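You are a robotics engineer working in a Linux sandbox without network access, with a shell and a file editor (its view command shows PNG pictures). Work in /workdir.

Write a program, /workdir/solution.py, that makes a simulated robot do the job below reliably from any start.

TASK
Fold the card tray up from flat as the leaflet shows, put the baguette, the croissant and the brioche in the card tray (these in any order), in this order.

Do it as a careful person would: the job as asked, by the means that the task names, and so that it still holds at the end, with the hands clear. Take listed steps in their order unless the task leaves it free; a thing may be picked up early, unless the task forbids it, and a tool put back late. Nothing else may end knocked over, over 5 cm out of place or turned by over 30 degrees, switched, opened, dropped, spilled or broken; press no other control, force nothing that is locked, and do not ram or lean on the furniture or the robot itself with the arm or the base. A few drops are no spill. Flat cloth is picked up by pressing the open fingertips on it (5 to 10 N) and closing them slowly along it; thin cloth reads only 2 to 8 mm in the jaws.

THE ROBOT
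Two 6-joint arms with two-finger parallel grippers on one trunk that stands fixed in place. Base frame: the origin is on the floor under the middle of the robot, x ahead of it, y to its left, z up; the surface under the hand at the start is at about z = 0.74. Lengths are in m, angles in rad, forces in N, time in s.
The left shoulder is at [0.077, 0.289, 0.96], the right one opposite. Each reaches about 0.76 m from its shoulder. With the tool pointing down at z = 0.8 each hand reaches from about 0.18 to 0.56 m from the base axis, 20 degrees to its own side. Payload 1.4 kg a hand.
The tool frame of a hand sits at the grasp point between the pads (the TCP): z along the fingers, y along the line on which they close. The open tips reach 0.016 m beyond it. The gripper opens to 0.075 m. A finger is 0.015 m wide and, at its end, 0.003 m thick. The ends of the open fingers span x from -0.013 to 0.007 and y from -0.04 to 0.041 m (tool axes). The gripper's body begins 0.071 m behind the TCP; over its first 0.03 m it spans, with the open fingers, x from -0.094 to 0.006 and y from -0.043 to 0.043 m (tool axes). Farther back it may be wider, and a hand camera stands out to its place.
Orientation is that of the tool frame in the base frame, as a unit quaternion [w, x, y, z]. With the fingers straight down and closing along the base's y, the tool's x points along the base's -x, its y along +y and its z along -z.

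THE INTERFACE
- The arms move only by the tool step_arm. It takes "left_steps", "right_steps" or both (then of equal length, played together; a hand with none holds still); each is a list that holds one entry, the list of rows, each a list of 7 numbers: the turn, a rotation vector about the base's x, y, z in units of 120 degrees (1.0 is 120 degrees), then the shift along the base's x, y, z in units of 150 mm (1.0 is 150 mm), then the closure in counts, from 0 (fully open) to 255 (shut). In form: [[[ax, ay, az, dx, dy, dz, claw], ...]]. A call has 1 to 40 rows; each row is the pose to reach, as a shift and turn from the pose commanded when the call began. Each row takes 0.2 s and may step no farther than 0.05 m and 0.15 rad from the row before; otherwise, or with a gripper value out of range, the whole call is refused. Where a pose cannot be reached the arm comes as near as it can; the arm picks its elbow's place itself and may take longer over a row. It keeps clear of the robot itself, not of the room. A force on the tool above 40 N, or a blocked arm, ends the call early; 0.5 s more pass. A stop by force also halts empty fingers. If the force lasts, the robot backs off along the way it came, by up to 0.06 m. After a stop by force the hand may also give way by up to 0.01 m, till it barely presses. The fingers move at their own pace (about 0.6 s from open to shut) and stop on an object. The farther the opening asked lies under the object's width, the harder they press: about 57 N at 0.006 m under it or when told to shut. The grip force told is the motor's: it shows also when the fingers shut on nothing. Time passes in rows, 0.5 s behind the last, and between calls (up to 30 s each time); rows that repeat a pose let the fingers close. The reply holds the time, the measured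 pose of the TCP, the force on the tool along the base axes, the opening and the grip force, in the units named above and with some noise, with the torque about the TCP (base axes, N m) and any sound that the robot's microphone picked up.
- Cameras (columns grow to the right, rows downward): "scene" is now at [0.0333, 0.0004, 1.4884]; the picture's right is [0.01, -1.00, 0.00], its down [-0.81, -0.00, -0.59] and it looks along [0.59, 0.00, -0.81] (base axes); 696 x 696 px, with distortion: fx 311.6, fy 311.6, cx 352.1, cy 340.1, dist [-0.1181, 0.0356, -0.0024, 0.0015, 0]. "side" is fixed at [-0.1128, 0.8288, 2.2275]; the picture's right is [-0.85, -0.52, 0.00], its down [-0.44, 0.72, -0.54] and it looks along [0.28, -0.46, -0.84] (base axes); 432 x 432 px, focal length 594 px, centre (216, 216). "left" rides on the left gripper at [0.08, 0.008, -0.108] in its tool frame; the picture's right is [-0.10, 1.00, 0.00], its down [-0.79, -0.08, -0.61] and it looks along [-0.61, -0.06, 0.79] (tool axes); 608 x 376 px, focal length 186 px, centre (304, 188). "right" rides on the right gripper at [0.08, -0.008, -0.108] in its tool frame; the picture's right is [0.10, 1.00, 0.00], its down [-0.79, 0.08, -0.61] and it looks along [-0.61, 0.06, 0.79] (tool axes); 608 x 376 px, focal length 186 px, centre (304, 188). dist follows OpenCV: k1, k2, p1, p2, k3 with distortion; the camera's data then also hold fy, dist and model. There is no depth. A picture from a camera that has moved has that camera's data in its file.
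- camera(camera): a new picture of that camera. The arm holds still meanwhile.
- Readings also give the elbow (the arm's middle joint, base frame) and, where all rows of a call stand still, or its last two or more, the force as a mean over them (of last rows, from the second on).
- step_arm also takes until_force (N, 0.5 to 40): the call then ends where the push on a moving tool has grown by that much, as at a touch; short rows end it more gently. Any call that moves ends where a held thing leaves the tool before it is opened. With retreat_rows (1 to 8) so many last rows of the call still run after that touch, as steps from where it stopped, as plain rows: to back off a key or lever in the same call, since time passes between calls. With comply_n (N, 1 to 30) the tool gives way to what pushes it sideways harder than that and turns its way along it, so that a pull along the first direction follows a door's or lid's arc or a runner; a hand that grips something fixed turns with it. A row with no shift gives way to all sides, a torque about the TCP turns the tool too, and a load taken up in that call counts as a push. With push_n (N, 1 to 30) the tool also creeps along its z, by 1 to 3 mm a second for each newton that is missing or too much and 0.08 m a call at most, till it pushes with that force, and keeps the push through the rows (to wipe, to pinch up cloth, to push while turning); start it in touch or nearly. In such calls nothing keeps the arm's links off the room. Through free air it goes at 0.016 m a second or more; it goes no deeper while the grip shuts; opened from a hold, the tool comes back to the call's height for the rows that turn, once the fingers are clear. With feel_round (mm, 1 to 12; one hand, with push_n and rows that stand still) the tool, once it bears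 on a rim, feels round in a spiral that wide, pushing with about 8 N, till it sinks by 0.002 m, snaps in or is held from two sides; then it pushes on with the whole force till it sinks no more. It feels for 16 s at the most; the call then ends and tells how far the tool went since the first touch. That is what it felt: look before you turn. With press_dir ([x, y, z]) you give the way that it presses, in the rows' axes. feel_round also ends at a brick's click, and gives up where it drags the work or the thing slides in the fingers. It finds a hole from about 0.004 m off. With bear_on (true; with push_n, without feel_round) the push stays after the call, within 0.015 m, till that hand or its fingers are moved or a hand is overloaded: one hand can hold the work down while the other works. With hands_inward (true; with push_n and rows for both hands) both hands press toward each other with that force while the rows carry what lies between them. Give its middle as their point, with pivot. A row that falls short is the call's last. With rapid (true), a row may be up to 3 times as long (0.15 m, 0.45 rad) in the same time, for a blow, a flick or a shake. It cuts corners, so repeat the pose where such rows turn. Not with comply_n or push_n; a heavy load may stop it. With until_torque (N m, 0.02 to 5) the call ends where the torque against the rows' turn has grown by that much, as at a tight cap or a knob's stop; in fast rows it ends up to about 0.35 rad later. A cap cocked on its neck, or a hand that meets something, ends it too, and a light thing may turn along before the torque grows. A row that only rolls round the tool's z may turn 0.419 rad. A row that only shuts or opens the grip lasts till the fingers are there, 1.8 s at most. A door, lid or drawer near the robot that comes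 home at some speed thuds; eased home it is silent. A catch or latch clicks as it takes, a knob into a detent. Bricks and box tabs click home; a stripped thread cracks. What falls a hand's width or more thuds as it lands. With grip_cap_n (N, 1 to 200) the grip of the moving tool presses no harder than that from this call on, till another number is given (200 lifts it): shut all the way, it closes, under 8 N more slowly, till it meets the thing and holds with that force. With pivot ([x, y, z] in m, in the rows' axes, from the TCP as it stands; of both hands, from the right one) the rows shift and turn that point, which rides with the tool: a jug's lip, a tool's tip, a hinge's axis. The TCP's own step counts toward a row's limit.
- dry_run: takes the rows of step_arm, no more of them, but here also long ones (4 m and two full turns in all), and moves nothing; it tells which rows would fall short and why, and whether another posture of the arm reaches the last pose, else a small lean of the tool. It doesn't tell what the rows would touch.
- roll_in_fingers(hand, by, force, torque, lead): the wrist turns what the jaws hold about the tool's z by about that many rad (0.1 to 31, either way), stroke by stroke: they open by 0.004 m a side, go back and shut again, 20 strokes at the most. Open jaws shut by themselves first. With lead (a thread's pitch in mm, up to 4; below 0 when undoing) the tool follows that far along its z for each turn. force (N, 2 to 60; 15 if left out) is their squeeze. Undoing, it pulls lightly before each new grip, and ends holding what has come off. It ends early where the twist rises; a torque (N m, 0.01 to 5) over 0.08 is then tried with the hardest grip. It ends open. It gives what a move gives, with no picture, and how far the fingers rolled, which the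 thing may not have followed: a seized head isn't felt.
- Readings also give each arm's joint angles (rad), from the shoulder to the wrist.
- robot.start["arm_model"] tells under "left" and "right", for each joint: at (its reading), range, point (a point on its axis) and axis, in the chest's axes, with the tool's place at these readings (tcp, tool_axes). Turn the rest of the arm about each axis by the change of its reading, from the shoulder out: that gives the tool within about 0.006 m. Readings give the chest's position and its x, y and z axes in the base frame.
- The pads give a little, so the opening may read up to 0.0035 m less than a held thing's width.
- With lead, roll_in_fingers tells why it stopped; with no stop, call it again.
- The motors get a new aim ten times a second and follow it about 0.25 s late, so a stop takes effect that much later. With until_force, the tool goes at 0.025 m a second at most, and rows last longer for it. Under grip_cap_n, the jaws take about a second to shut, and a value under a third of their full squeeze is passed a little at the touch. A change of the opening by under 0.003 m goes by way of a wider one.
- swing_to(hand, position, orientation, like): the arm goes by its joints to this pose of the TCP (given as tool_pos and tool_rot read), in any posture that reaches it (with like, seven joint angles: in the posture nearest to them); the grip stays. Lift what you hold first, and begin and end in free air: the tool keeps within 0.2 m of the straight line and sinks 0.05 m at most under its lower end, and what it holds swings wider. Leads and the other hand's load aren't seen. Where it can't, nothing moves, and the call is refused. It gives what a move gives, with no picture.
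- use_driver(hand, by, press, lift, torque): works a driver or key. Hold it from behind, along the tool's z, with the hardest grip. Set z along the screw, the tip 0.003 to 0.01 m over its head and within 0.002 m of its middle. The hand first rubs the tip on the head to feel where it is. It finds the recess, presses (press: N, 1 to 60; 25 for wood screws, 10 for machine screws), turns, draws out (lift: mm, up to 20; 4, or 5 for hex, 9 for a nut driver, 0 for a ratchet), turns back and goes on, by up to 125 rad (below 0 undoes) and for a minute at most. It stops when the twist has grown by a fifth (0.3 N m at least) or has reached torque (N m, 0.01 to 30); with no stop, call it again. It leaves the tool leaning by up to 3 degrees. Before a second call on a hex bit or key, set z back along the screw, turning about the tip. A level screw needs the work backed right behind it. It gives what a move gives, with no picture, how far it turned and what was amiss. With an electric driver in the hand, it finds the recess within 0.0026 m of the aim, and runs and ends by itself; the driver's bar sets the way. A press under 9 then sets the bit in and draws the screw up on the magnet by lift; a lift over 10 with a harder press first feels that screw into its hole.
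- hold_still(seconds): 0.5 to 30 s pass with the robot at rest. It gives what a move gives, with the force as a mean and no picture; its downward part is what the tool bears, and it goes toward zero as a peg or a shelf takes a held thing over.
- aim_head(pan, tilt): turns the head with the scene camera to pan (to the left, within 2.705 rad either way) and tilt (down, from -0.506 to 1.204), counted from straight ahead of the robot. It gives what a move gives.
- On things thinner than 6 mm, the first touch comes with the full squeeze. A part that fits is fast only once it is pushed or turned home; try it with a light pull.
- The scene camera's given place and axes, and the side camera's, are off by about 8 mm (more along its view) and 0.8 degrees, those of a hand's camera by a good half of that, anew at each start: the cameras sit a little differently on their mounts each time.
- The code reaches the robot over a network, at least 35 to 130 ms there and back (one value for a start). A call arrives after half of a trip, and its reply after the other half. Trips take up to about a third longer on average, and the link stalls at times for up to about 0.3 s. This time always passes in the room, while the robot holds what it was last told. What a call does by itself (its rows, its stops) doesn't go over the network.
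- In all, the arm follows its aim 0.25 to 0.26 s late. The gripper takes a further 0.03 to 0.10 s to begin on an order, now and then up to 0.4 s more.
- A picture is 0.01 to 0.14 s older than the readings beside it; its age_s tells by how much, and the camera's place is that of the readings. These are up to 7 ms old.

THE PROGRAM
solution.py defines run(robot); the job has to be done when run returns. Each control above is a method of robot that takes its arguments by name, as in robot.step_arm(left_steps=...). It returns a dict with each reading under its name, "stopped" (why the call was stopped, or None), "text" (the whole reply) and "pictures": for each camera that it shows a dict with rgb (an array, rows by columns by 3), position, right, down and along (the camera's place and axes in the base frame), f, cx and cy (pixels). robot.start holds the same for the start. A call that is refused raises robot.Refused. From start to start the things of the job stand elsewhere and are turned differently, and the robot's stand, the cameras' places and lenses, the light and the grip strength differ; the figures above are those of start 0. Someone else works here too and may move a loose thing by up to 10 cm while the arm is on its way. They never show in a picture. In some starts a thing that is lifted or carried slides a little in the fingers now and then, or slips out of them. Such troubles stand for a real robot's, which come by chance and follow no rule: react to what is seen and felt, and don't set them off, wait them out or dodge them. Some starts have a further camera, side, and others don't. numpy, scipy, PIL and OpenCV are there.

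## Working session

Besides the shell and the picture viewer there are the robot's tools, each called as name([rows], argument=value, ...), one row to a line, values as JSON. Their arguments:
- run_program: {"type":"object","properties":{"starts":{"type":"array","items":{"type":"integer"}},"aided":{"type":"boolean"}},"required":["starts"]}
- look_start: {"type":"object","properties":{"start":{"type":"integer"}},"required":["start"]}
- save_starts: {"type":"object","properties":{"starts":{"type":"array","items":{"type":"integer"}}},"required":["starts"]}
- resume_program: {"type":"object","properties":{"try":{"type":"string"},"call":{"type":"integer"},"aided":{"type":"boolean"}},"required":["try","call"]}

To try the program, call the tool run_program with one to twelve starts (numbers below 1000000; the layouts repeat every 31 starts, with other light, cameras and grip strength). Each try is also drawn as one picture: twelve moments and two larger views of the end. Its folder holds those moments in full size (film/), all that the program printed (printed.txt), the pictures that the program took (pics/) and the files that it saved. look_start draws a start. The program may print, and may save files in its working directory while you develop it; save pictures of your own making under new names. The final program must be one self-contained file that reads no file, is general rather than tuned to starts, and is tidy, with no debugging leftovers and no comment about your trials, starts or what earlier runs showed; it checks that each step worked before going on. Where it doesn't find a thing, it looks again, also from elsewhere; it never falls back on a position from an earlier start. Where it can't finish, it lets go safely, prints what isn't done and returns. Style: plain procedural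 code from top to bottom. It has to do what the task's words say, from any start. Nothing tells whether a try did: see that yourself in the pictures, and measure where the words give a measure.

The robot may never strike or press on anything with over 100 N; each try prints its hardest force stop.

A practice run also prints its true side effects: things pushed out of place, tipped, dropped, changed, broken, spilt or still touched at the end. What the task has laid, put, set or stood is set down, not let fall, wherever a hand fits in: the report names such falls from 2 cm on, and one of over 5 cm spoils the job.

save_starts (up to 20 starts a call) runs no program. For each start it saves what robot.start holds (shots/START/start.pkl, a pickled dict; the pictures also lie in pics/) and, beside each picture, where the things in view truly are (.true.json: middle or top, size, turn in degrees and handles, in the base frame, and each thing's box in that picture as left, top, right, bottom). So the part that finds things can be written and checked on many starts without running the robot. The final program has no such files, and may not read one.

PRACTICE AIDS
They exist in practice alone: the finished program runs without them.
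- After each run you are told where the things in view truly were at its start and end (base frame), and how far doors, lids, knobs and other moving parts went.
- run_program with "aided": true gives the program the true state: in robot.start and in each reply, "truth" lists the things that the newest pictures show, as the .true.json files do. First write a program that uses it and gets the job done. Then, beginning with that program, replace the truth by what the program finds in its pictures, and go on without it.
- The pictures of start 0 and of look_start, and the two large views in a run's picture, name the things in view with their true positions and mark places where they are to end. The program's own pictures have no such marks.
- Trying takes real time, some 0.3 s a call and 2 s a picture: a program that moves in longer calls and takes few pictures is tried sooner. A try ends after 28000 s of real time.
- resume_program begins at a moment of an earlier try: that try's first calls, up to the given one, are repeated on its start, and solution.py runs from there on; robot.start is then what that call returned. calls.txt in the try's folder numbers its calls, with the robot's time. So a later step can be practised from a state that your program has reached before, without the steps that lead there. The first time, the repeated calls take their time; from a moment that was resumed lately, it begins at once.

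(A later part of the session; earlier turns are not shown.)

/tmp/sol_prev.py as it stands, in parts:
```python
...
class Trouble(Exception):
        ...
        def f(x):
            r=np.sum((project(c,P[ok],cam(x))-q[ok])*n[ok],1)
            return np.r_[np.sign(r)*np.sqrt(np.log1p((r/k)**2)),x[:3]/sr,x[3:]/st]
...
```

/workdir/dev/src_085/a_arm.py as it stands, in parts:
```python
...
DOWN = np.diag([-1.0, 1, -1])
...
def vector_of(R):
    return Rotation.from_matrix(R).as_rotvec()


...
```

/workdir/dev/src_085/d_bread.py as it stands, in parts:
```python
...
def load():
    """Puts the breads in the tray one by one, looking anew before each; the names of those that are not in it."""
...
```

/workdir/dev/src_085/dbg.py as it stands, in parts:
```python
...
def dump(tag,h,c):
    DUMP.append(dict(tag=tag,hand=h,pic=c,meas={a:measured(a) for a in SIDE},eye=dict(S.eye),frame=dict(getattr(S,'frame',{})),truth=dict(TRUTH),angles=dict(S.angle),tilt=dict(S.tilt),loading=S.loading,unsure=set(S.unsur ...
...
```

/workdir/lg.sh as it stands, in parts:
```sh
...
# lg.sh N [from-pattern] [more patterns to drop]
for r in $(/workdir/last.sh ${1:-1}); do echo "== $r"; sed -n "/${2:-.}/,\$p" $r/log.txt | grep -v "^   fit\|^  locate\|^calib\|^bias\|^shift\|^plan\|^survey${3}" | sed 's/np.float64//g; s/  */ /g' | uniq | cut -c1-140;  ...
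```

View /workdir/runs/085_start29/film.png

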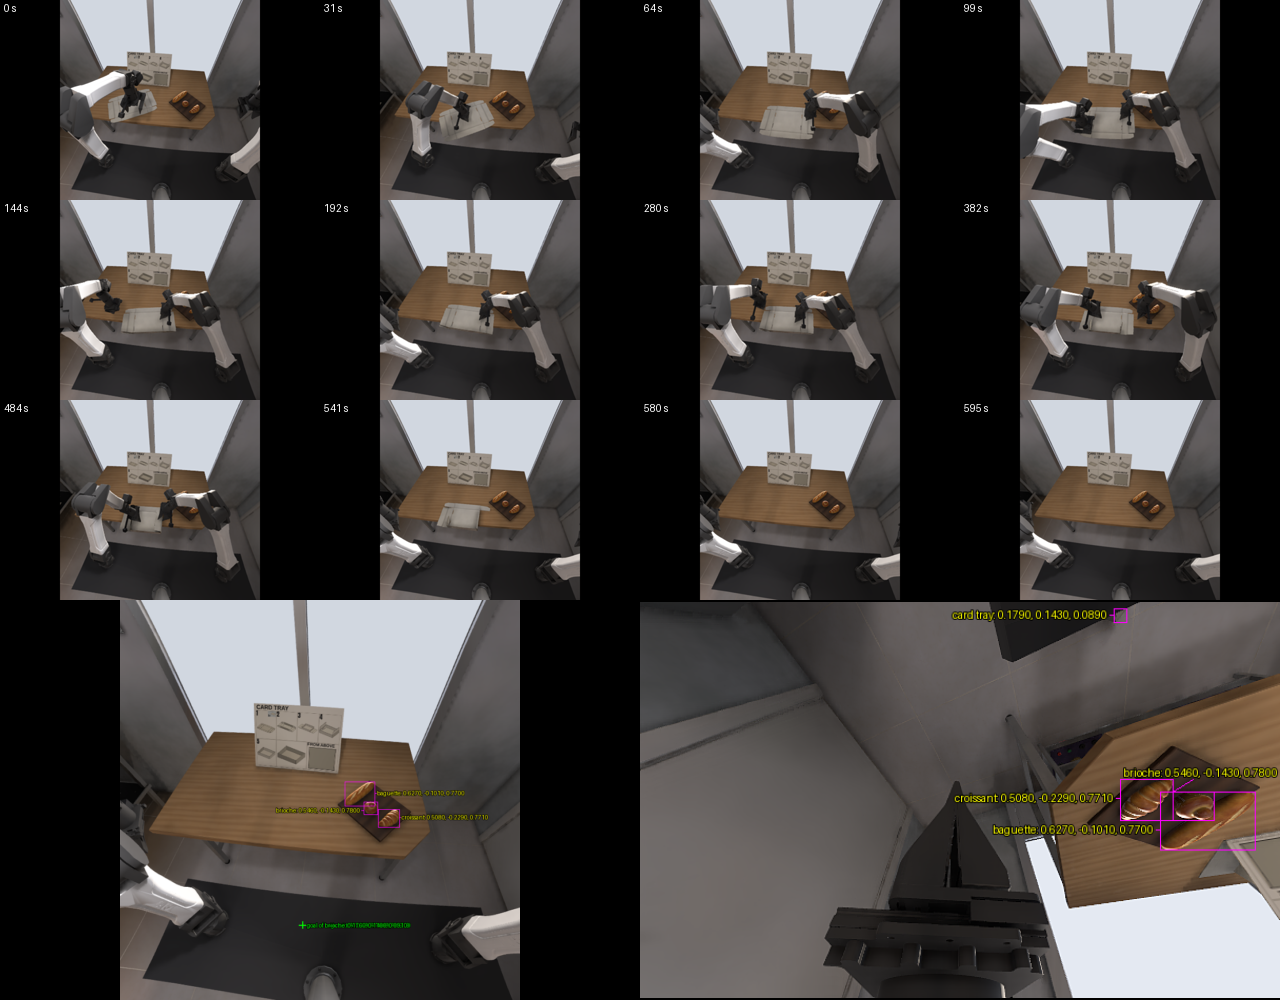

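```bash
cd /workdir; f(){ sed -n "$2" runs/085_start$1/log.txt | grep -v "^    #\|^   fit.*\] \[.*\] \[.*xx" | sed 's/np.float64//g; s/  */ /g' | cut -c1-150; echo; }; f 1 '236,275p'; f 23 '18,34p;240,322p'; ls runs/085_start1/*.png | head -30
```

```text
 see baguette 0.53 [7.5 0. ] -2 [ 0.4975 -0.2775] [0.496, -0.276, 0.77] -59.0
 gripped [ 109.7 -311.2 13.2] 0.0432 6.7
 gripped [ 109.6 -311.3 13.1] 0.0432 6.8
 fit 44 46 0.014 [ 0.4 0. -1. ] [-6.2 -8.3 -5.7] [-6. -5. 0. 0. -2. 0.]
 locate right [0.3811 0.038 0.7467] [-2.3 0.4 -0.5]
 see baguette 0.79 [ 0.2366 -0.6567] -2 [0.4125 0.025 ] [0.414, 0.035, 0.842] 1.0
 touch [42.1 -3. 2.9] [44.2601 0.7107 5.2996] 0.0433 [1.1, 3.2, 7.2]
 let go 0.0592 0.0
 fit 370 398 0.29 [-0. 0. -0.5] [ 20. 2.4 -22.7] [2. 6. 1. 1. 1. 1.]
survey [0.3726 0.0292 0.741 ] 2.5 edge 0.246 board (array([ 0.5225, -0.345 ]), -61) [0.542, -0.351, 0.746]
 bread baguette 0.77 [0.405 0.045] -86 [0.419, 0.039, 0.76] 5.0
 bread croissant 0.45 [ 0.5625 -0.4125] 35 [0.587, -0.426, 0.771] -59.0
 bread brioche 0.64 [ 0.5025 -0.36 ] -6 [0.515, -0.365, 0.78] -59.0
 option croissant right 0.32 (-12, -6) 0.06
 option brioche right 0.0 (0, 0) 0.0
 see croissant 0.34 [ 20.3742 -10.2901] -14 [ 0.5825 -0.4225] [0.587, -0.426, 0.771] -59.0
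TROUBLE the croissant is not where it was
 fit 370 399 0.294 [-0. 0. -0.5] [ 19.4 2.4 -22.6] [2. 6. 1. 1. 1. 1.]
survey [0.3732 0.0292 0.741 ] 2.5 edge 0.246 board (array([ 0.5225, -0.345 ]), -61) [0.542, -0.351, 0.746]
 bread baguette 0.76 [0.405 0.045] -86 [0.419, 0.039, 0.76] 5.0
 bread croissant 0.47 [ 0.565 -0.41 ] 36 [0.587, -0.426, 0.771] -59.0
 bread brioche 0.65 [ 0.5 -0.36] -84 [0.515, -0.365, 0.78] -59.0
 option croissant right 0.32 (-12, -6) 0.06
 option brioche right 0.0 (0, 0) 0.0
 see croissant 0.35 [ 12.876 -15.2882] -20 [ 0.5775 -0.425 ] [0.587, -0.426, 0.771] -59.0
 see croissant 0.33 [-5. 7.5] 2 [ 0.5725 -0.4175] [0.587, -0.426, 0.771] -59.0
TROUBLE the croissant is not where it was
 fit 369 396 0.292 [-0. 0. -0.5] [ 19.2 2.4 -22.6] [3. 5. 1. 1. 1. 1.]
survey [0.3735 0.0292 0.741 ] 2.5 edge 0.249 board (array([ 0.5225, -0.345 ]), -61) [0.542, -0.351, 0.746]
 bread baguette 0.76 [0.405 0.045] -86 [0.419, 0.039, 0.76] 5.0
 bread croissant 0.47 [ 0.56 -0.4175] 7 [0.587, -0.426, 0.771] -59.0
 bread brioche 0.66 [ 0.5 -0.36] -6 [0.515, -0.365, 0.78] -59.0
 option croissant right 0.32 (-12, -6) 0.06
 option brioche right 0.0 (0, 0) 0.0
 see croissant 0.32 [10.3723 2.2064] 16 [ 0.57 -0.415] [0.587, -0.426, 0.771] -59.0
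TROUBLE the croissant is not where it was
 fit 367 404 0.289 [-0. 0. -0.5] [ 22.6 2.5 -22.7] [-2. 10. 2. 2. -0. 1.]

shift [0.3852 0.18 ] [-0.1195 -0.106 ] 8.475039828841936
plan 1.4 [ 0. -0.18 0.001] [ 17. -24. 12.]
calib right [-0.0025 0.0029 0.0025]
 fit 270 289 0.0 [-2.7 2.7 1.3] [ 3. -11.7 -10.1] []
 locate right [0.5035 0.298 0.7511] [ 2.3 -3.1 -1.3]
 fit 256 289 0.0 [-1.3 0.2 0.3] [ 3.4 -4.3 -5.4] []
 locate left [0.502 0.2908 0.7464] [-1.3 -3.6 3.3]
 fit 193 194 0.0 [-0. -0. 0.7] [-16.2 2.8 24.9] []
survey [0.3813 0.2003 0.741 ] 2.3 edge 0.344 board (array([ 0.5 , -0.16]), -71) [0.511, -0.163, 0.746]
shift [0.3852 0.18 ] [ 0.0039 -0.0203] -2.348645665977904
plan 1.11 [ 0. -0.14 0.001] [ 15. -10. -1.]
 fit 178 187 0.0 [ 0.9 -0.4 -0.1] [ 0.8 -9.8 -7.3] []
 locate right [0.3801 0.2101 0.7483] [ 1.4 -2.7 -1.2]
 fit 188 202 0.0 [ 0.4 -0.3 -0.3] [ 1.3 1.5 -4.6] []
 locate left [0.3801 0.1988 0.7456] [-1.7 -3.3 3.6]
 fit 191 193 0.0 [-0. -0. 0.5] [-16.4 2.7 24.9] []
CLICKS 2
 fit 352 406 0.0 [-0.2 -0. 2.1] [8.3 3.3 1.5] [ 3. 9. 0. 6. -2. 6.]
survey [0.3767 0.1892 0.741 ] -0.1 edge 0.334 board (array([ 0.4875, -0.15 ]), -73) [0.511, -0.163, 0.746]
STEP clear_up ()
shift [0.4437 0.22 ] [0.067 0.0308] 0.06152769815246734
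plan 1.45 [ 0. -0.06 0.001] [ 15. -25. 3.]
 fit 260 284 0.021 [-0.7 0.1 0.4] [ 3.8 -11.3 -17.5] [ 1. 1. -1. 6. -0. 7.]
 locate right [0.3729 0.2005 0.7585] [ 2.5 -2.4 -1.4]
 fit 259 285 0.004 [-0.4 -0.4 0.7] [ 0.3 -1.1 -13.9] [ 2. 1. 2. -1. 2. -1.]
 locate left [0.3764 0.1904 0.7549] [-1.2 -2.9 2.7]
 fit 415 488 0.016 [-0.2 0. -1.1] [7.6 2.5 3.3] [-4. -5. 3. 6. 3. 5.]
survey [0.4226 0.2144 0.741 ] 4.1 edge 0.336 board (array([ 0.4875, -0.1525]), -73) [0.511, -0.163, 0.746]
shift [0.4437 0.22 ] [0.0212 0.0056] -4.148070409223256
plan 1.7 [ 0. -0.06 0.001] [ 14. -25. -1.]
 fit 285 344 0.015 [0.3 0.5 0. ] [ -7. -16.9 -17.5] [ 1. 3. -0. 3. -4. 3.]
 locate right [0.4283 0.2318 0.7585] [ 2.3 -2.9 -1.4]
 fit 212 288 0.032 [ 0.4 0.2 -1. ] [ 15.3 -6.6 -17. ] [-0. -5. 7. 2. 10. 11.]
 locate left [0.4068 0.2199 0.758 ] [-1.6 -3.2 3.7]
 fit 441 510 0.016 [-0.2 -0. -0.8] [8.8 1.6 3.7] [-7. -4. 4. 5. 3. 5.]
survey [0.4191 0.2245 0.741 ] 9.8 edge 0.336 board (array([ 0.4875, -0.1525]), -73) [0.511, -0.163, 0.746]
shift [0.4437 0.22 ] [ 0.0246 -0.0045] -9.845999568028457
plan 2.33 [ 0. -0.06 0.001] [ 13. -26. -6.]
 fit 286 311 0.024 [-0. 0.3 0.4] [ -6.6 -17.3 -17. ] [-3. -3. 6. 2. 8. 2.]
 locate right [0.4227 0.2427 0.758 ] [ 2.4 -3.2 -1.8]
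 fit 263 319 0.016 [ 0.7 -0.4 1.1] [ -2.3 -8.3 -12.7] [-1. -1. 6. 3. 6. 2.]
 locate left [0.42 0.233 0.7537] [-2.3 -2.9 2.5]
 fit 431 508 0.0 [-0.2 -0. -0.3] [6.5 3.4 3.5] [ 1. 10. 1. 6. -3. 7.]
survey [0.4439 0.2209 0.741 ] 6.3 edge 0.336 board (array([ 0.4875, -0.1525]), -73) [0.511, -0.163, 0.746]
shift [0.4437 0.22 ] [-0.0002 -0.0009] -6.274446984404421
push right 5 [-0.0075 0.0975] [array([-0.0025, -0.5288, -0.001 ]), array([ 0.0017, -0.4011, -0.001 ])]
 touch [ -3. -529.8 9.1] [ -2.4947 -528.8301 -1. ] 0.0749 [1.0, -0.8, 11.8]
 pushed [ -0.2 -388.2 13.8] [-0.1656 0.5244 0.2315]
 fit 463 526 0.0 [-0.2 -0.1 -0.3] [5.2 3.4 3.2] [ 3. 9. 1. 6. -2. 7.]
survey [0.4452 0.2211 0.741 ] 6.3 edge 0.336 board (array([ 0.4875, -0.1425]), -72) [0.511, -0.159, 0.746]
push right 5 [-0.0075 0.0875] [array([-0.002 , -0.5192, -0.001 ]), array([ 0.0009, -0.4014, -0.001 ])]
 touch [ -2.9 -516.4 9.4] [ -2.0305 -519.1855 -1. ] 0.075 [-0.7, -0.8, 11.5]
 pushed [ 0.6 -386.7 16.7] [ 0.2399 0.5152 -1.3475]
 fit 445 514 0.0 [-0.2 -0. -0.3] [6.1 3.4 3.6] [ 1. 10. 1. 6. -3. 7.]
survey [0.4443 0.221 0.741 ] 6.3 edge 0.336 board (array([ 0.4875, -0.14 ]), -72) [0.511, -0.157, 0.746]
push right 5 [-0.0075 0.085 ] [array([ 0.0003, -0.5167, -0.001 ]), array([ 0.0028, -0.4014, -0.001 ])]
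 touch [ 0.7 -518.3 9.5] [ 0.3217 -516.6593 -1. ] 0.0749 [1.9, -0.6, 11.8]
 pushed [ 1.9 -385.9 15.4] [ 0.203 0.2948 -0.7156]
 fit 453 517 0.0 [-0.2 -0.1 -0.3] [5.8 3.3 3.6] [ 2. 11. 1. 6. -3. 7.]
survey [0.4446 0.2211 0.741 ] 6.3 edge 0.336 board (array([ 0.4875, -0.14 ]), -73) [0.511, -0.155, 0.746]
push right 5 [-0.0075 0.085 ] [array([-0.0002, -0.5162, -0.001 ]), array([ 0.0023, -0.4009, -0.001 ])]
 touch [ -0.1 -517.2 9.3] [ -0.2183 -516.2361 -1. ] 0.0749 [2.1, -0.2, 11.8]
 pushed [ 1.7 -385.3 15.9] [ 0.1986 0.3475 -0.8608]
 fit 456 520 0.0 [-0.2 -0.1 -0.3] [5.8 3.4 3.3] [ 2. 10. 1. 6. -3. 7.]
survey [0.4446 0.221 0.741 ] 6.3 edge 0.336 board (array([ 0.4875, -0.135 ]), -74) [0.511, -0.152, 0.746]
 fit 460 527 0.0 [-0.2 -0.1 -0.3] [6.1 3.3 3.6] [ 1. 11. 1. 6. -3. 7.]
survey [0.4443 0.2211 0.741 ] 6.3 edge 0.336 board (array([ 0.485 , -0.1375]), -73) [0.511, -0.152, 0.746]
 bread baguette 0.49 [ 0.51 -0.115] -19 [0.537, -0.126, 0.77] 73.0
 bread croissant 0.4 [ 0.4525 -0.0575] 26 [0.477, -0.063, 0.771] 99.0
 bread brioche 0.41 [ 0.5325 -0.08 ] -6 [0.553, -0.084, 0.78] 112.0
 option baguette left 8.66 (-36, 0) 0.34
 option croissant left 6.24 (0, 0) 0.0
 option brioche left 3.65 (24, -12) 0.27
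 option brioche right 2.53 (-12, 0) 0.63
 see brioche 0.27 [ 15.9456 -38.1816] 0 [ 0.545 -0.1175] [0.553, -0.084, 0.78] 112.0
TROUBLE the brioche is not where it was
 fit 451 529 0.0 [-0.2 -0. -0.3] [6.3 3.4 3.1] [ 1. 10. 1. 6. -3. 7.]
survey [0.4441 0.221 0.741 ] 6.3 edge 0.336 board (array([ 0.4875, -0.135 ]), -74) [0.511, -0.152, 0.746]
 bread baguette 0.48 [ 0.515 -0.1175] -18 [0.537, -0.126, 0.77] 73.0
 bread croissant 0.41 [ 0.5075 -0.0625] -21 [0.477, -0.063, 0.771] 99.0
 bread brioche 0.37 [ 0.4325 -0.0725] -72 [0.553, -0.084, 0.78] 112.0
 option baguette left 6.69 (-36, 0) 0.34
 option croissant left 5.49 (-24, 0) 0.16
 option brioche left 0.93 (-12, 0) 0.04
 option brioche right 0.77 (0, 0) 1.35
 see brioche 0.3 [ 22.7518 -10.6298] 0 [ 0.4525 -0.0825] [0.553, -0.084, 0.78] 112.0
TROUBLE the brioche is not where it was
 fit 461 532 0.0 [-0.2 -0. -0.3] [5.8 3.3 3.4] [ 2. 11. 1. 6. -3. 7.]

runs/085_start1/film.png
runs/085_start1/see_309.png
runs/085_start1/see_311.png
runs/085_start1/see_315.png
runs/085_start1/see_322.png
runs/085_start1/see_333.png
runs/085_start1/see_341.png
runs/085_start1/see_343.png
runs/085_start1/see_351.png
runs/085_start1/see_359.png
runs/085_start1/see_361.png
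runs/085_start1/see_365.png
runs/085_start1/see_373.png
runs/085_start1/see_381.png
runs/085_start1/see_389.png
runs/085_start1/see_391.png
runs/085_start1/see_399.png
runs/085_start1/see_407.png
runs/085_start1/see_415.png
runs/085_start1/see_423.png
runs/085_start1/see_425.png
runs/085_start1/see_429.png
```

```bash
cd /workdir; sed -n '1,18p' runs/085_start23/log.txt | cut -c1-150; python3 -c "
import cv2,numpy as np,glob
fs=['runs/085_start1/see_%d.png'%k for k in (309,315,322,333,341,343)]+sorted(glob.glob('runs/085_start23/see_*.png'))[:2]+sorted(glob.glob('runs/085_start4/see_*.png'))[3:7]
ims=[cv2.resize(cv2.imread(f),(420,210)) for f in fs]
cv2.imwrite('v/a.png',np.vstack([np.hstack(ims[i:i+3]) for i in range(0,12,3)]))"
```

```text
   fit 331 332 0.0 [-0.2 -0.4 -0.4] [-8.1 -4.  27.9] []
survey [0.4984 0.2879 0.741 ] -8.6 edge 0.339 board (array([ 0.475, -0.055]), -82) [0.489, -0.06, 0.746]
    #3  tray [0.502, 0.284, 0.741] -98.0 tilt 0 
STEP first_look ()
calib left [-0.0003  0.006  -0.0044]
   fit 314 360 0.0 [ 2.   3.6 -3.6] [-6.5 -0.5 -3.8] []
  locate left [0.5049 0.2873 0.7448] [-2.5 -3.2  3.6]
bias [ 0.0065 -0.0005  0.    ] 0.33875
   fit 331 332 0.0 [-0.2 -0.4 -0.4] [-9.5 -3.6 27.7] []
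survey [0.5048 0.2873 0.741 ] -8.6 edge 0.346 board (array([ 0.48 , -0.055]), -82) [0.489, -0.06, 0.746]
    #12  tray [0.502, 0.284, 0.741] -98.0 tilt 0 
push left 37 [ 0.   -0.14] [array([ 0.0041, -0.1927, -0.001 ]), array([ 0.0296, -0.3607, -0.001 ])]
  touch [   0.9 -189.3    9.3] [   4.1385 -192.6641   -1.    ] 0.075 [-6.9, 6.7, 14.3]
  pushed [  29.  -381.7   26.4] [ 0.7124 -0.6946 -1.9598]
   fit 330 331 0.0 [-0.2 -0.4 -0.5] [-9.3 -4.8 27.8] []
survey [0.5047 0.286  0.741 ] -8.5 edge 0.346 board (array([ 0.5025, -0.16  ]), -72) [0.511, -0.163, 0.746]
    #20  tray [0.502, 0.283, 0.741] -98.0 tilt 0 
shift [0.3852 0.18  ] [-0.1195 -0.106 ] 8.475039828841936
```

View /workdir/v/a.png

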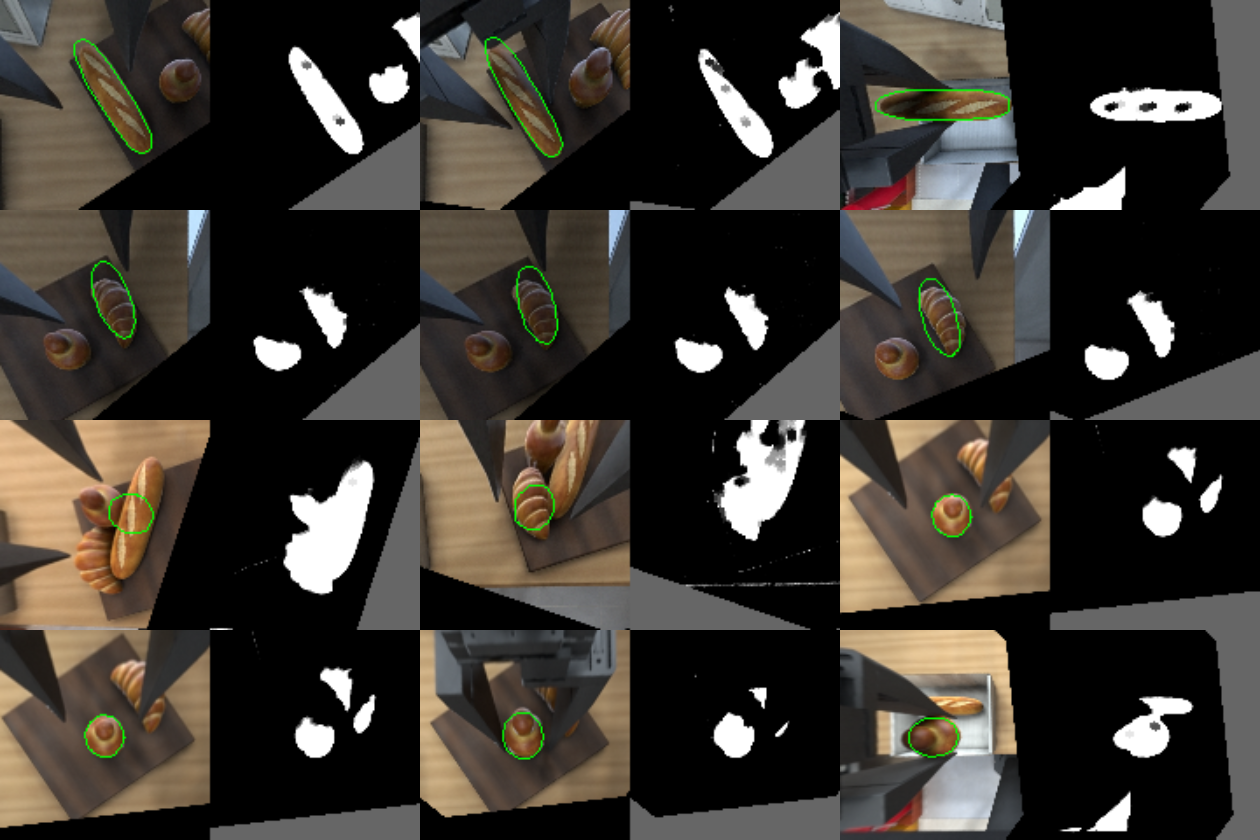

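View /workdir/runs/085_start23/film.png

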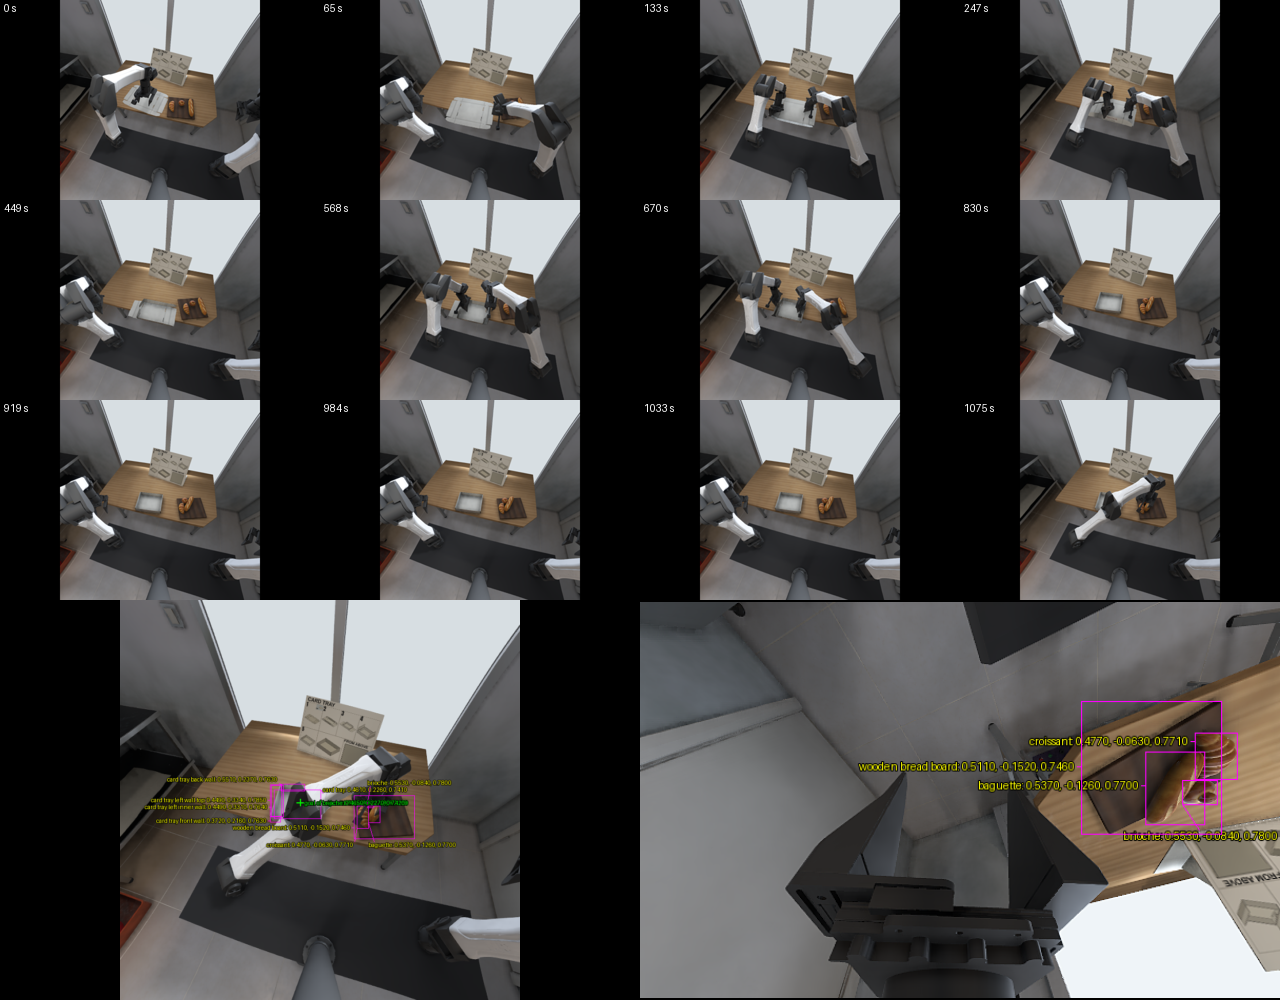

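```bash
cd /workdir; f(){ sed -n "$2" runs/085_start$1/log.txt | grep -v "^    #\|option" | sed 's/np.float64//g; s/  */ /g' | cut -c1-150; echo; }; f 7 '243,312p;343,400p'; f 4 '/^  bread/,$p' | grep -v "^ bread\|^survey\|^ gripped"; python3 -c "
import cv2,numpy as np,glob
ims=[]
for k in (7,4,11,0,2,10):
    im=cv2.imread(sorted(glob.glob('runs/085_start%d/pics/*scene.png'%k),key=lambda f:int(f.split('/')[-1].split('_')[0]))[-1]); ims.append(cv2.resize(im[250:400,240:420],None,fx=2.3,fy=2.3,interpolation=cv2.INTER_CUBIC))
cv2.imwrite('v/a.png',np.vstack([np.hstack(ims[:3]),np.hstack(ims[3:])]))"
```

```text
survey [0.3991 0.0812 0.741 ] 1.5 edge 0.291 board (array([ 0.455, -0.215]), -14) [0.469, -0.224, 0.746]
shift [0.3962 0.065 ] [-0.0028 -0.0162] -1.519705541864636
 fit 488 560 0.003 [0.1 0. 0.5] [ 13.4 3.3 -10.7] [ 5. -18. 0. 2. 6. 3.]
survey [0.3992 0.0813 0.741 ] 1.5 edge 0.291 board (array([ 0.455, -0.215]), -14) [0.469, -0.224, 0.746]
 bread baguette 0.53 [ 0.5325 -0.235 ] 74 [0.555, -0.245, 0.77] 167.0
 bread croissant 0.54 [ 0.375 -0.195] 74 [0.384, -0.204, 0.771] 167.0
 bread brioche 0.66 [ 0.4675 -0.19 ] -73 [0.478, -0.196, 0.78] 167.0
 see baguette 0.74 [30.3703 -5.1705] 0 [ 0.5625 -0.24 ] [0.555, -0.245, 0.77] 167.0
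 see baguette 0.52 [20. 15.] -2 [ 0.5825 -0.225 ] [0.555, -0.245, 0.77] 167.0
 see baguette 0.46 [12.5 37.5] 0 [ 0.595 -0.1875] [0.555, -0.245, 0.77] 167.0
 NOTE stopped in row 2 (right hand): the force on the tool passed its limit at 40 N (the readings are from after the stop); the commanded pose is now 
TROUBLE stopped in row 2 (right hand): the force on the tool passed its limit at 40 N (the readings are from after the stop); the commanded pose is no
 fit 494 562 0.003 [0.1 0. 0.5] [ 13.6 3.4 -11. ] [ 5. -18. 0. 2. 6. 3.]
survey [0.399 0.0813 0.741 ] 1.5 edge 0.291 board (array([ 0.4525, -0.2175]), -14) [0.469, -0.224, 0.746]
 bread baguette 0.55 [ 0.5325 -0.2325] 74 [0.554, -0.245, 0.77] 167.0
 bread croissant 0.55 [ 0.375 -0.1975] 77 [0.384, -0.204, 0.771] 167.0
 bread brioche 0.65 [ 0.465 -0.19 ] -77 [0.478, -0.196, 0.78] 167.0
 see baguette 0.73 [ 27.8704 -12.6688] 2 [ 0.56 -0.245] [0.554, -0.245, 0.77] 167.0
 see baguette 0.75 [7.5 2.5] 0 [ 0.5675 -0.2425] [0.554, -0.245, 0.77] 167.0
 touch [ 148.9 -326.3 6.7] [ 159.7921 -328.17 13. ] 0.0748 [7.9, 1.9, 8.0]
 see baguette 0.74 [-7.5 5. ] 0 [ 0.56 -0.2375] [0.554, -0.245, 0.77] 167.0
 gripped [ 154.1 -322.2 13.1] 0.0432 6.7
 fit 57 71 0.002 [-0.1 -0. 0.6] [ -4. -13.2 -4.1] [-3. -0. -0. 0. 0. 6.]
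 locate right [0.4026 0.0946 0.7451] [ 4.5 -1.7 3.2]
 see baguette 0.68 [-1.3077 39.0975] 0 [0.435 0.11 ] [0.442, 0.064, 0.839] -179.0
 NOTE stopped in row 2 (right hand): the held thing left the tool; the commanded pose is now the measured one
 touch [ 48.9 -29.6 9.9] [ 44.7912 -36.0895 5.2494] 0.0402 [-6.0, -4.5, 4.8]
 let go 0.0559 0.0
 fit 465 571 0.281 [0. 0. 0.6] [ 13.8 3. -10.1] [ 5. -18. 0. 2. 6. 3.]
survey [0.3987 0.0792 0.741 ] 1.4 edge 0.291 board (array([ 0.45 , -0.2175]), -14) [0.469, -0.224, 0.746]
 bread baguette 0.74 [0.44 0.05] -83 [0.442, 0.052, 0.779] -161.0
 bread croissant 0.53 [ 0.375 -0.1975] 77 [0.384, -0.204, 0.771] 167.0
 bread brioche 0.74 [ 0.465 -0.1925] -6 [0.478, -0.196, 0.78] 167.0
 see croissant 0.57 [12.7578 -0.1436] 0 [ 0.3875 -0.1975] [0.384, -0.204, 0.771] 167.0
 see croissant 0.56 [0. 0.] 6 [ 0.3875 -0.1975] [0.384, -0.204, 0.771] 167.0
 touch [ -23.1 -277.3 10.7] [ -18.0031 -276.3418 13. ] 0.0748 [-2.0, -1.6, 7.1]
 see croissant 0.56 [-2.5 5. ] 0 [ 0.385 -0.1925] [0.384, -0.204, 0.771] 167.0
 gripped [ -21.4 -270.8 13.2] 0.0432 5.0
 gripped [ -21.5 -270.7 13.2] 0.0432 4.6
 fit 8 13 0.154 [ 0.1 -0.1 -0. ] [15.1 6. 12.7] [13. 0. 0. 0. 0. 0.]
TROUBLE put the tray is not where it was
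 touch [ -25.1 -273.3 11.8] [ -20.3802 -271.2822 13.1746] 0.0432 [-0.5, 0.6, 7.1]
 let go 0.0591 0.1
 fit 470 580 0.282 [0. 0. 0.6] [ 13.9 2.9 -10.1] [ 5. -18. 0. 2. 6. 3.]
survey [0.3987 0.0792 0.741 ] 1.4 edge 0.291 board (array([ 0.45 , -0.2175]), -14) [0.469, -0.224, 0.746]
 bread baguette 0.75 [0.44 0.05] -83 [0.442, 0.052, 0.779] -161.0
 bread croissant 0.61 [ 0.3725 -0.1975] 74 [0.38, -0.205, 0.771] 168.0
 bread brioche 0.72 [ 0.465 -0.1925] -78 [0.478, -0.196, 0.78] 167.0
 touch [ -9.3 -322.8 10.3] [ -4.089 -321.7174 13.4796] 0.0416 [0.5, 0.8, 7.1]
 let go 0.0575 0.1
 fit 466 571 0.284 [0. 0. 0.6] [13.7 2.9 -9.9] [ 5. -18. 0. 2. 6. 3.]
survey [0.3989 0.0793 0.741 ] 1.4 edge 0.291 board (array([ 0.45, -0.22]), -14) [0.47, -0.225, 0.746]
 bread baguette 0.75 [0.44 0.05] -83 [0.442, 0.052, 0.779] -161.0
 bread croissant 0.53 [ 0.385 -0.245] 77 [0.396, -0.253, 0.771] 167.0
 bread brioche 0.74 [ 0.4675 -0.1925] -6 [0.478, -0.196, 0.78] 167.0
 see croissant 0.52 [17.7649 -0.1774] 0 [ 0.4025 -0.245 ] [0.396, -0.253, 0.771] 167.0
 see croissant 0.54 [ 0. -5.] 6 [ 0.4025 -0.25 ] [0.396, -0.253, 0.771] 167.0
 touch [ -9.5 -328.7 11.5] [ -4.4555 -329.2744 13. ] 0.0745 [-2.8, 1.3, 8.6]
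 see croissant 0.53 [-2.5 2.5] 0 [ 0.4 -0.2475] [0.396, -0.253, 0.771] 167.0
 gripped [ -7.2 -327. 13.2] 0.0429 4.7
 gripped [ -7.1 -327. 13.2] 0.0429 5.0
 fit 43 49 0.126 [-0.1 0. 0.3] [-3.1 10.2 3. ] [-1. 0. -0. 0. 0. 0.]
 locate right [0.4022 0.0692 0.738 ] [ 4.6 -1.7 2.9]
 see croissant 0.46 [ 6.3052 -1.7727] 2 [0.3625 0.125 ] [0.365, 0.097, 0.842] 175.0
 touch [-43.9 38.4 7.6] [-42.1304 38.8157 3.5876] 0.0429 [1.2, 2.6, 9.8]
 let go 0.0589 0.3
 fit 476 540 0.485 [-0. 0. 0.5] [13.3 3.1 -9.4] [ 4. -17. 0. 2. 5. 3.]
survey [0.3968 0.0791 0.741 ] 1.5 edge 0.291 board (array([ 0.4525, -0.2175]), -14) [0.47, -0.225, 0.746]
 bread baguette 0.68 [0.44 0.045] -83 [0.441, 0.053, 0.779] -162.0
 bread croissant 0.41 [0.3475 0.0975] -86 [0.364, 0.086, 0.761] 175.0
 bread brioche 0.73 [ 0.4675 -0.1925] -78 [0.478, -0.196, 0.78] 167.0
 see brioche 0.65 [18.2334 -3.8993] 0 [ 0.4825 -0.195 ] [0.478, -0.196, 0.78] 167.0
 see brioche 0.69 [0. 2.5] 0 [ 0.4825 -0.1925] [0.478, -0.196, 0.78] 167.0
 touch [ 76.5 -275.2 10.6] [ 78.4055 -273.7723 13. ] 0.0748 [1.9, 0.1, 6.9]
 see brioche 0.61 [-5. 5.] 0 [ 0.4775 -0.1875] [0.478, -0.196, 0.78] 167.0
 gripped [ 72.3 -269.5 13.3] 0.0529 7.5
 fit 94 104 0.066 [ 0.1 -0. 0. ] [13.1 -6.3 15.1] [13. 0. -3. 0. 0. 0.]
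 locate right [0.3835 0.0851 0.7259] [ 4.5 -1.7 2.8]
 see brioche 0.61 [-1.0834 8.3538] 0 [0.4075 0.0175] [0.401, 0.001, 0.856] -103.0
 touch [ 0.4 -70.4 15.9] [ 0.8591 -72.2799 8. ] 0.0529 [1.6, 2.3, 11.0]
 let go 0.0689 0.5
 fit 546 637 0.583 [0.2 0. 0.3] [ 13.1 2.5 -10.6] [ 5. -17. 0. 2. 6. 3.]
survey [0.397 0.0771 0.741 ] 1.7 edge 0.291 board (array([ 0.45, -0.22]), -14) [0.47, -0.225, 0.746]
 bread baguette 0.63 [0.43 0.0625] -74 [0.44, 0.068, 0.761] 17.0
 bread croissant 0.4 [0.35 0.0925] -90 [0.364, 0.084, 0.761] 176.0
 bread brioche 0.52 [0.385 0.0025] -72 [0.392, 0.001, 0.77] -103.0

 see baguette 0.85 [ 5.3127 -10.0678] 0 [ 0.45 -0.105] [0.457, -0.1, 0.77] -55.0
 touch [ 40.9 -239.6 8.6] [ 45.4715 -245.8944 16.9198] 0.075 [-5.1, 4.7, 5.6]
 see baguette 0.67 [ 2.5 -0. ] 0 [ 0.4525 -0.105 ] [0.457, -0.1, 0.77] -55.0
 fit 71 79 0.005 [ 0.3 -0.1 -0.2] [-2. -2.2 -5.4] [0. 1. 0. 0. 2. 0.]
 locate left [0.4026 0.1411 0.7464] [-4. -0.7 2.2]
 see baguette 0.71 [ 1.106 -1.2664] 2 [0.44 0.14] [0.445, 0.147, 0.844] 2.0
 touch [33.4 7.2 -4.8] [43.4555 1.2721 5.2996] 0.0429 [-0.5, -0.3, 5.4]
 let go 0.0588 0.0
 fit 547 624 0.251 [-0.2 -0. 1. ] [ 15.8 8.1 -18.9] [ 9. -18. -2. 6. 7. 5.]
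 see brioche 0.65 [13.3262 -8.8304] 0 [ 0.4825 -0.1925] [0.484, -0.191, 0.78] -56.0
 see brioche 0.67 [ 0. -0.] 0 [ 0.4825 -0.1925] [0.484, -0.191, 0.78] -56.0
 touch [ 75.8 -334.2 10.5] [ 77.1695 -332.947 13. ] 0.0747 [2.0, 1.3, 7.5]
 see brioche 0.6 [-2.5 2.5] 0 [ 0.48 -0.19] [0.484, -0.191, 0.78] -56.0
 fit 151 163 0.053 [ 0.1 -0.3 -0.2] [ 4.5 14.3 -17.6] [ 3. 1. 0. 0. -0. 0.]
 locate right [0.3951 0.1246 0.7586] [ 1.1 1.5 -0.8]
 see brioche 0.7 [-2.1894 12.9688] 0 [0.365 0.105] [0.366, 0.082, 0.858] 34.0
 touch [-41.8 -76.4 -5.1] [-34.0437 -74.3336 8.0876] 0.0534 [-1.3, -0.7, 1.6]
 let go 0.0693 0.1
 fit 534 577 0.376 [0.1 0. 1.2] [ 12.5 3.2 -10.1] [ 6. -17. -1. 3. 6. 3.]
 see croissant 0.43 [12.8786 -7.6725] 4 [ 0.555 -0.25 ] [0.558, -0.247, 0.771] -56.0
 see croissant 0.43 [0. 0.] 0 [ 0.555 -0.25 ] [0.558, -0.247, 0.771] -56.0
 touch [ 144.8 -382.2 10.5] [ 148.262 -382.8899 13. ] 0.075 [-10.2, -1.7, 4.4]
 see croissant 0.4 [2.5 5. ] 2 [ 0.5575 -0.245 ] [0.558, -0.247, 0.771] -56.0
 fit 101 120 0.072 [ 0.3 0. -0.3] [ 6.8 0.1 -9. ] [ -2. -13. 4. 0. -0. 0.]
 locate right [0.3785 0.1229 0.75 ] [ 0.7 1.5 -0.4]
 see croissant 0.46 [ 19.5335 -38.9013] 18 [0.37 0.1175] [0.347, 0.157, 0.839] 15.0
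 touch [-39.1 82.8 -1.4] [-37.7019 84.5608 4.8833] 0.0354 [0.5, -0.2, 3.0]
 let go 0.0513 0.2
 fit 435 470 0.558 [0.2 0. 0. ] [ 19.1 4. -10.6] [-1. -9. 1. 3. 4. 3.]
```

View /workdir/v/a.png

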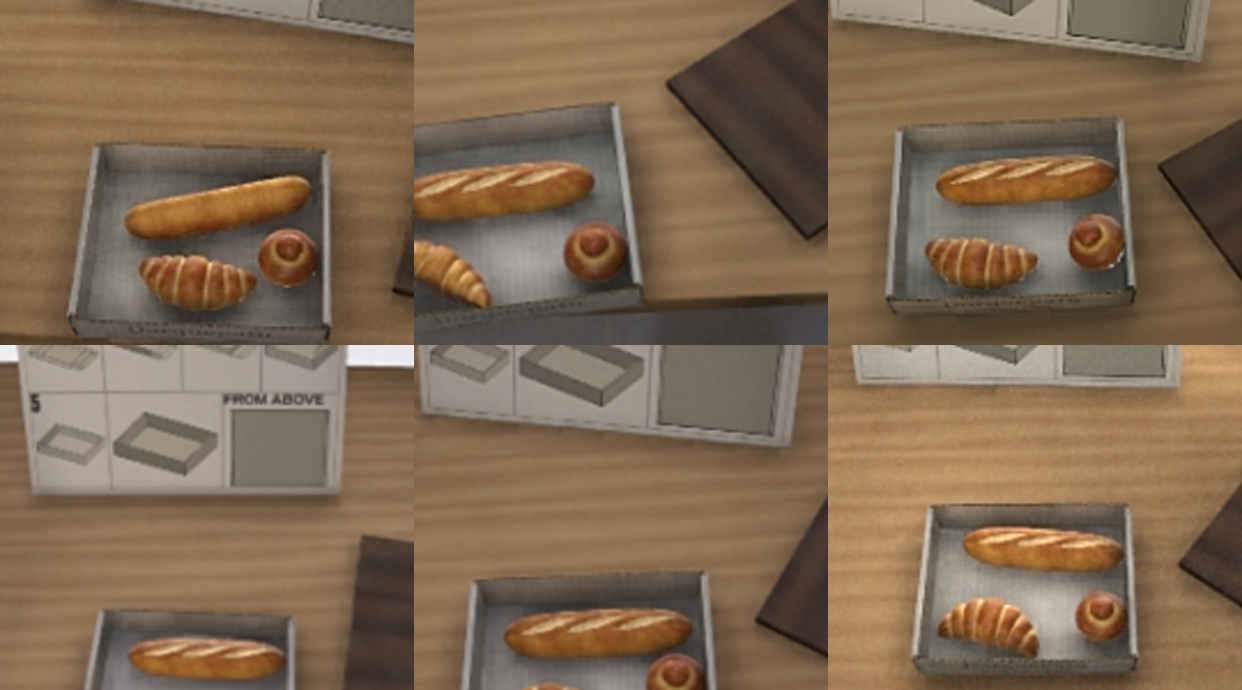

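```bash
cd /workdir; cat > dev/bd.py <<'E'
import sys,pickle,glob; sys.path.insert(0,'/workdir/dev')
from refit import *
def dumps(run):
    return pickle.load(open(run+'/dump.pkl','rb'))
E
python3 - <<'E'
import sys; sys.path.insert(0,'dev')
from bd import *
D=[d for d in dumps('runs/085_start7') if d['tag']=='bread']
ims=[D[k]['pic']['rgb'] for k in (0,1,2,6)]
for d in D[:7]: print(d['meas'][d['hand']][0], np.degrees(vector_of(d['meas'][d['hand']][1]@DOWN)).round())
D=[d for d in dumps('runs/085_start4') if d['tag']=='bread']; ims.append(D[-1]['pic']['rgb'])
D=[d for d in dumps('runs/085_start7') if d['tag']=='locate' and d['loading']]; ims.append(D[3]['pic']['rgb'])
cv2.imwrite('v/a.png',np.vstack([np.hstack(ims[i:i+2]) for i in (0,2,4)])[...,::-1])
E
```

```text
[ 0.533  -0.2353  0.8398] [ 2. -5. 78.]
[ 0.5649 -0.2382  0.8385] [ 2. -5. 78.]
[ 0.5969 -0.223   0.8046] [ -0. -10.  76.]
[ 0.5319 -0.2342  0.8354] [ 2. -4. 78.]
[ 0.5611 -0.2424  0.8359] [ 3. -5. 80.]
[ 0.557  -0.2412  0.7633] [ 4. -2. 80.]
[0.4395 0.0835 0.8453] [  8. -19.  94.]
```

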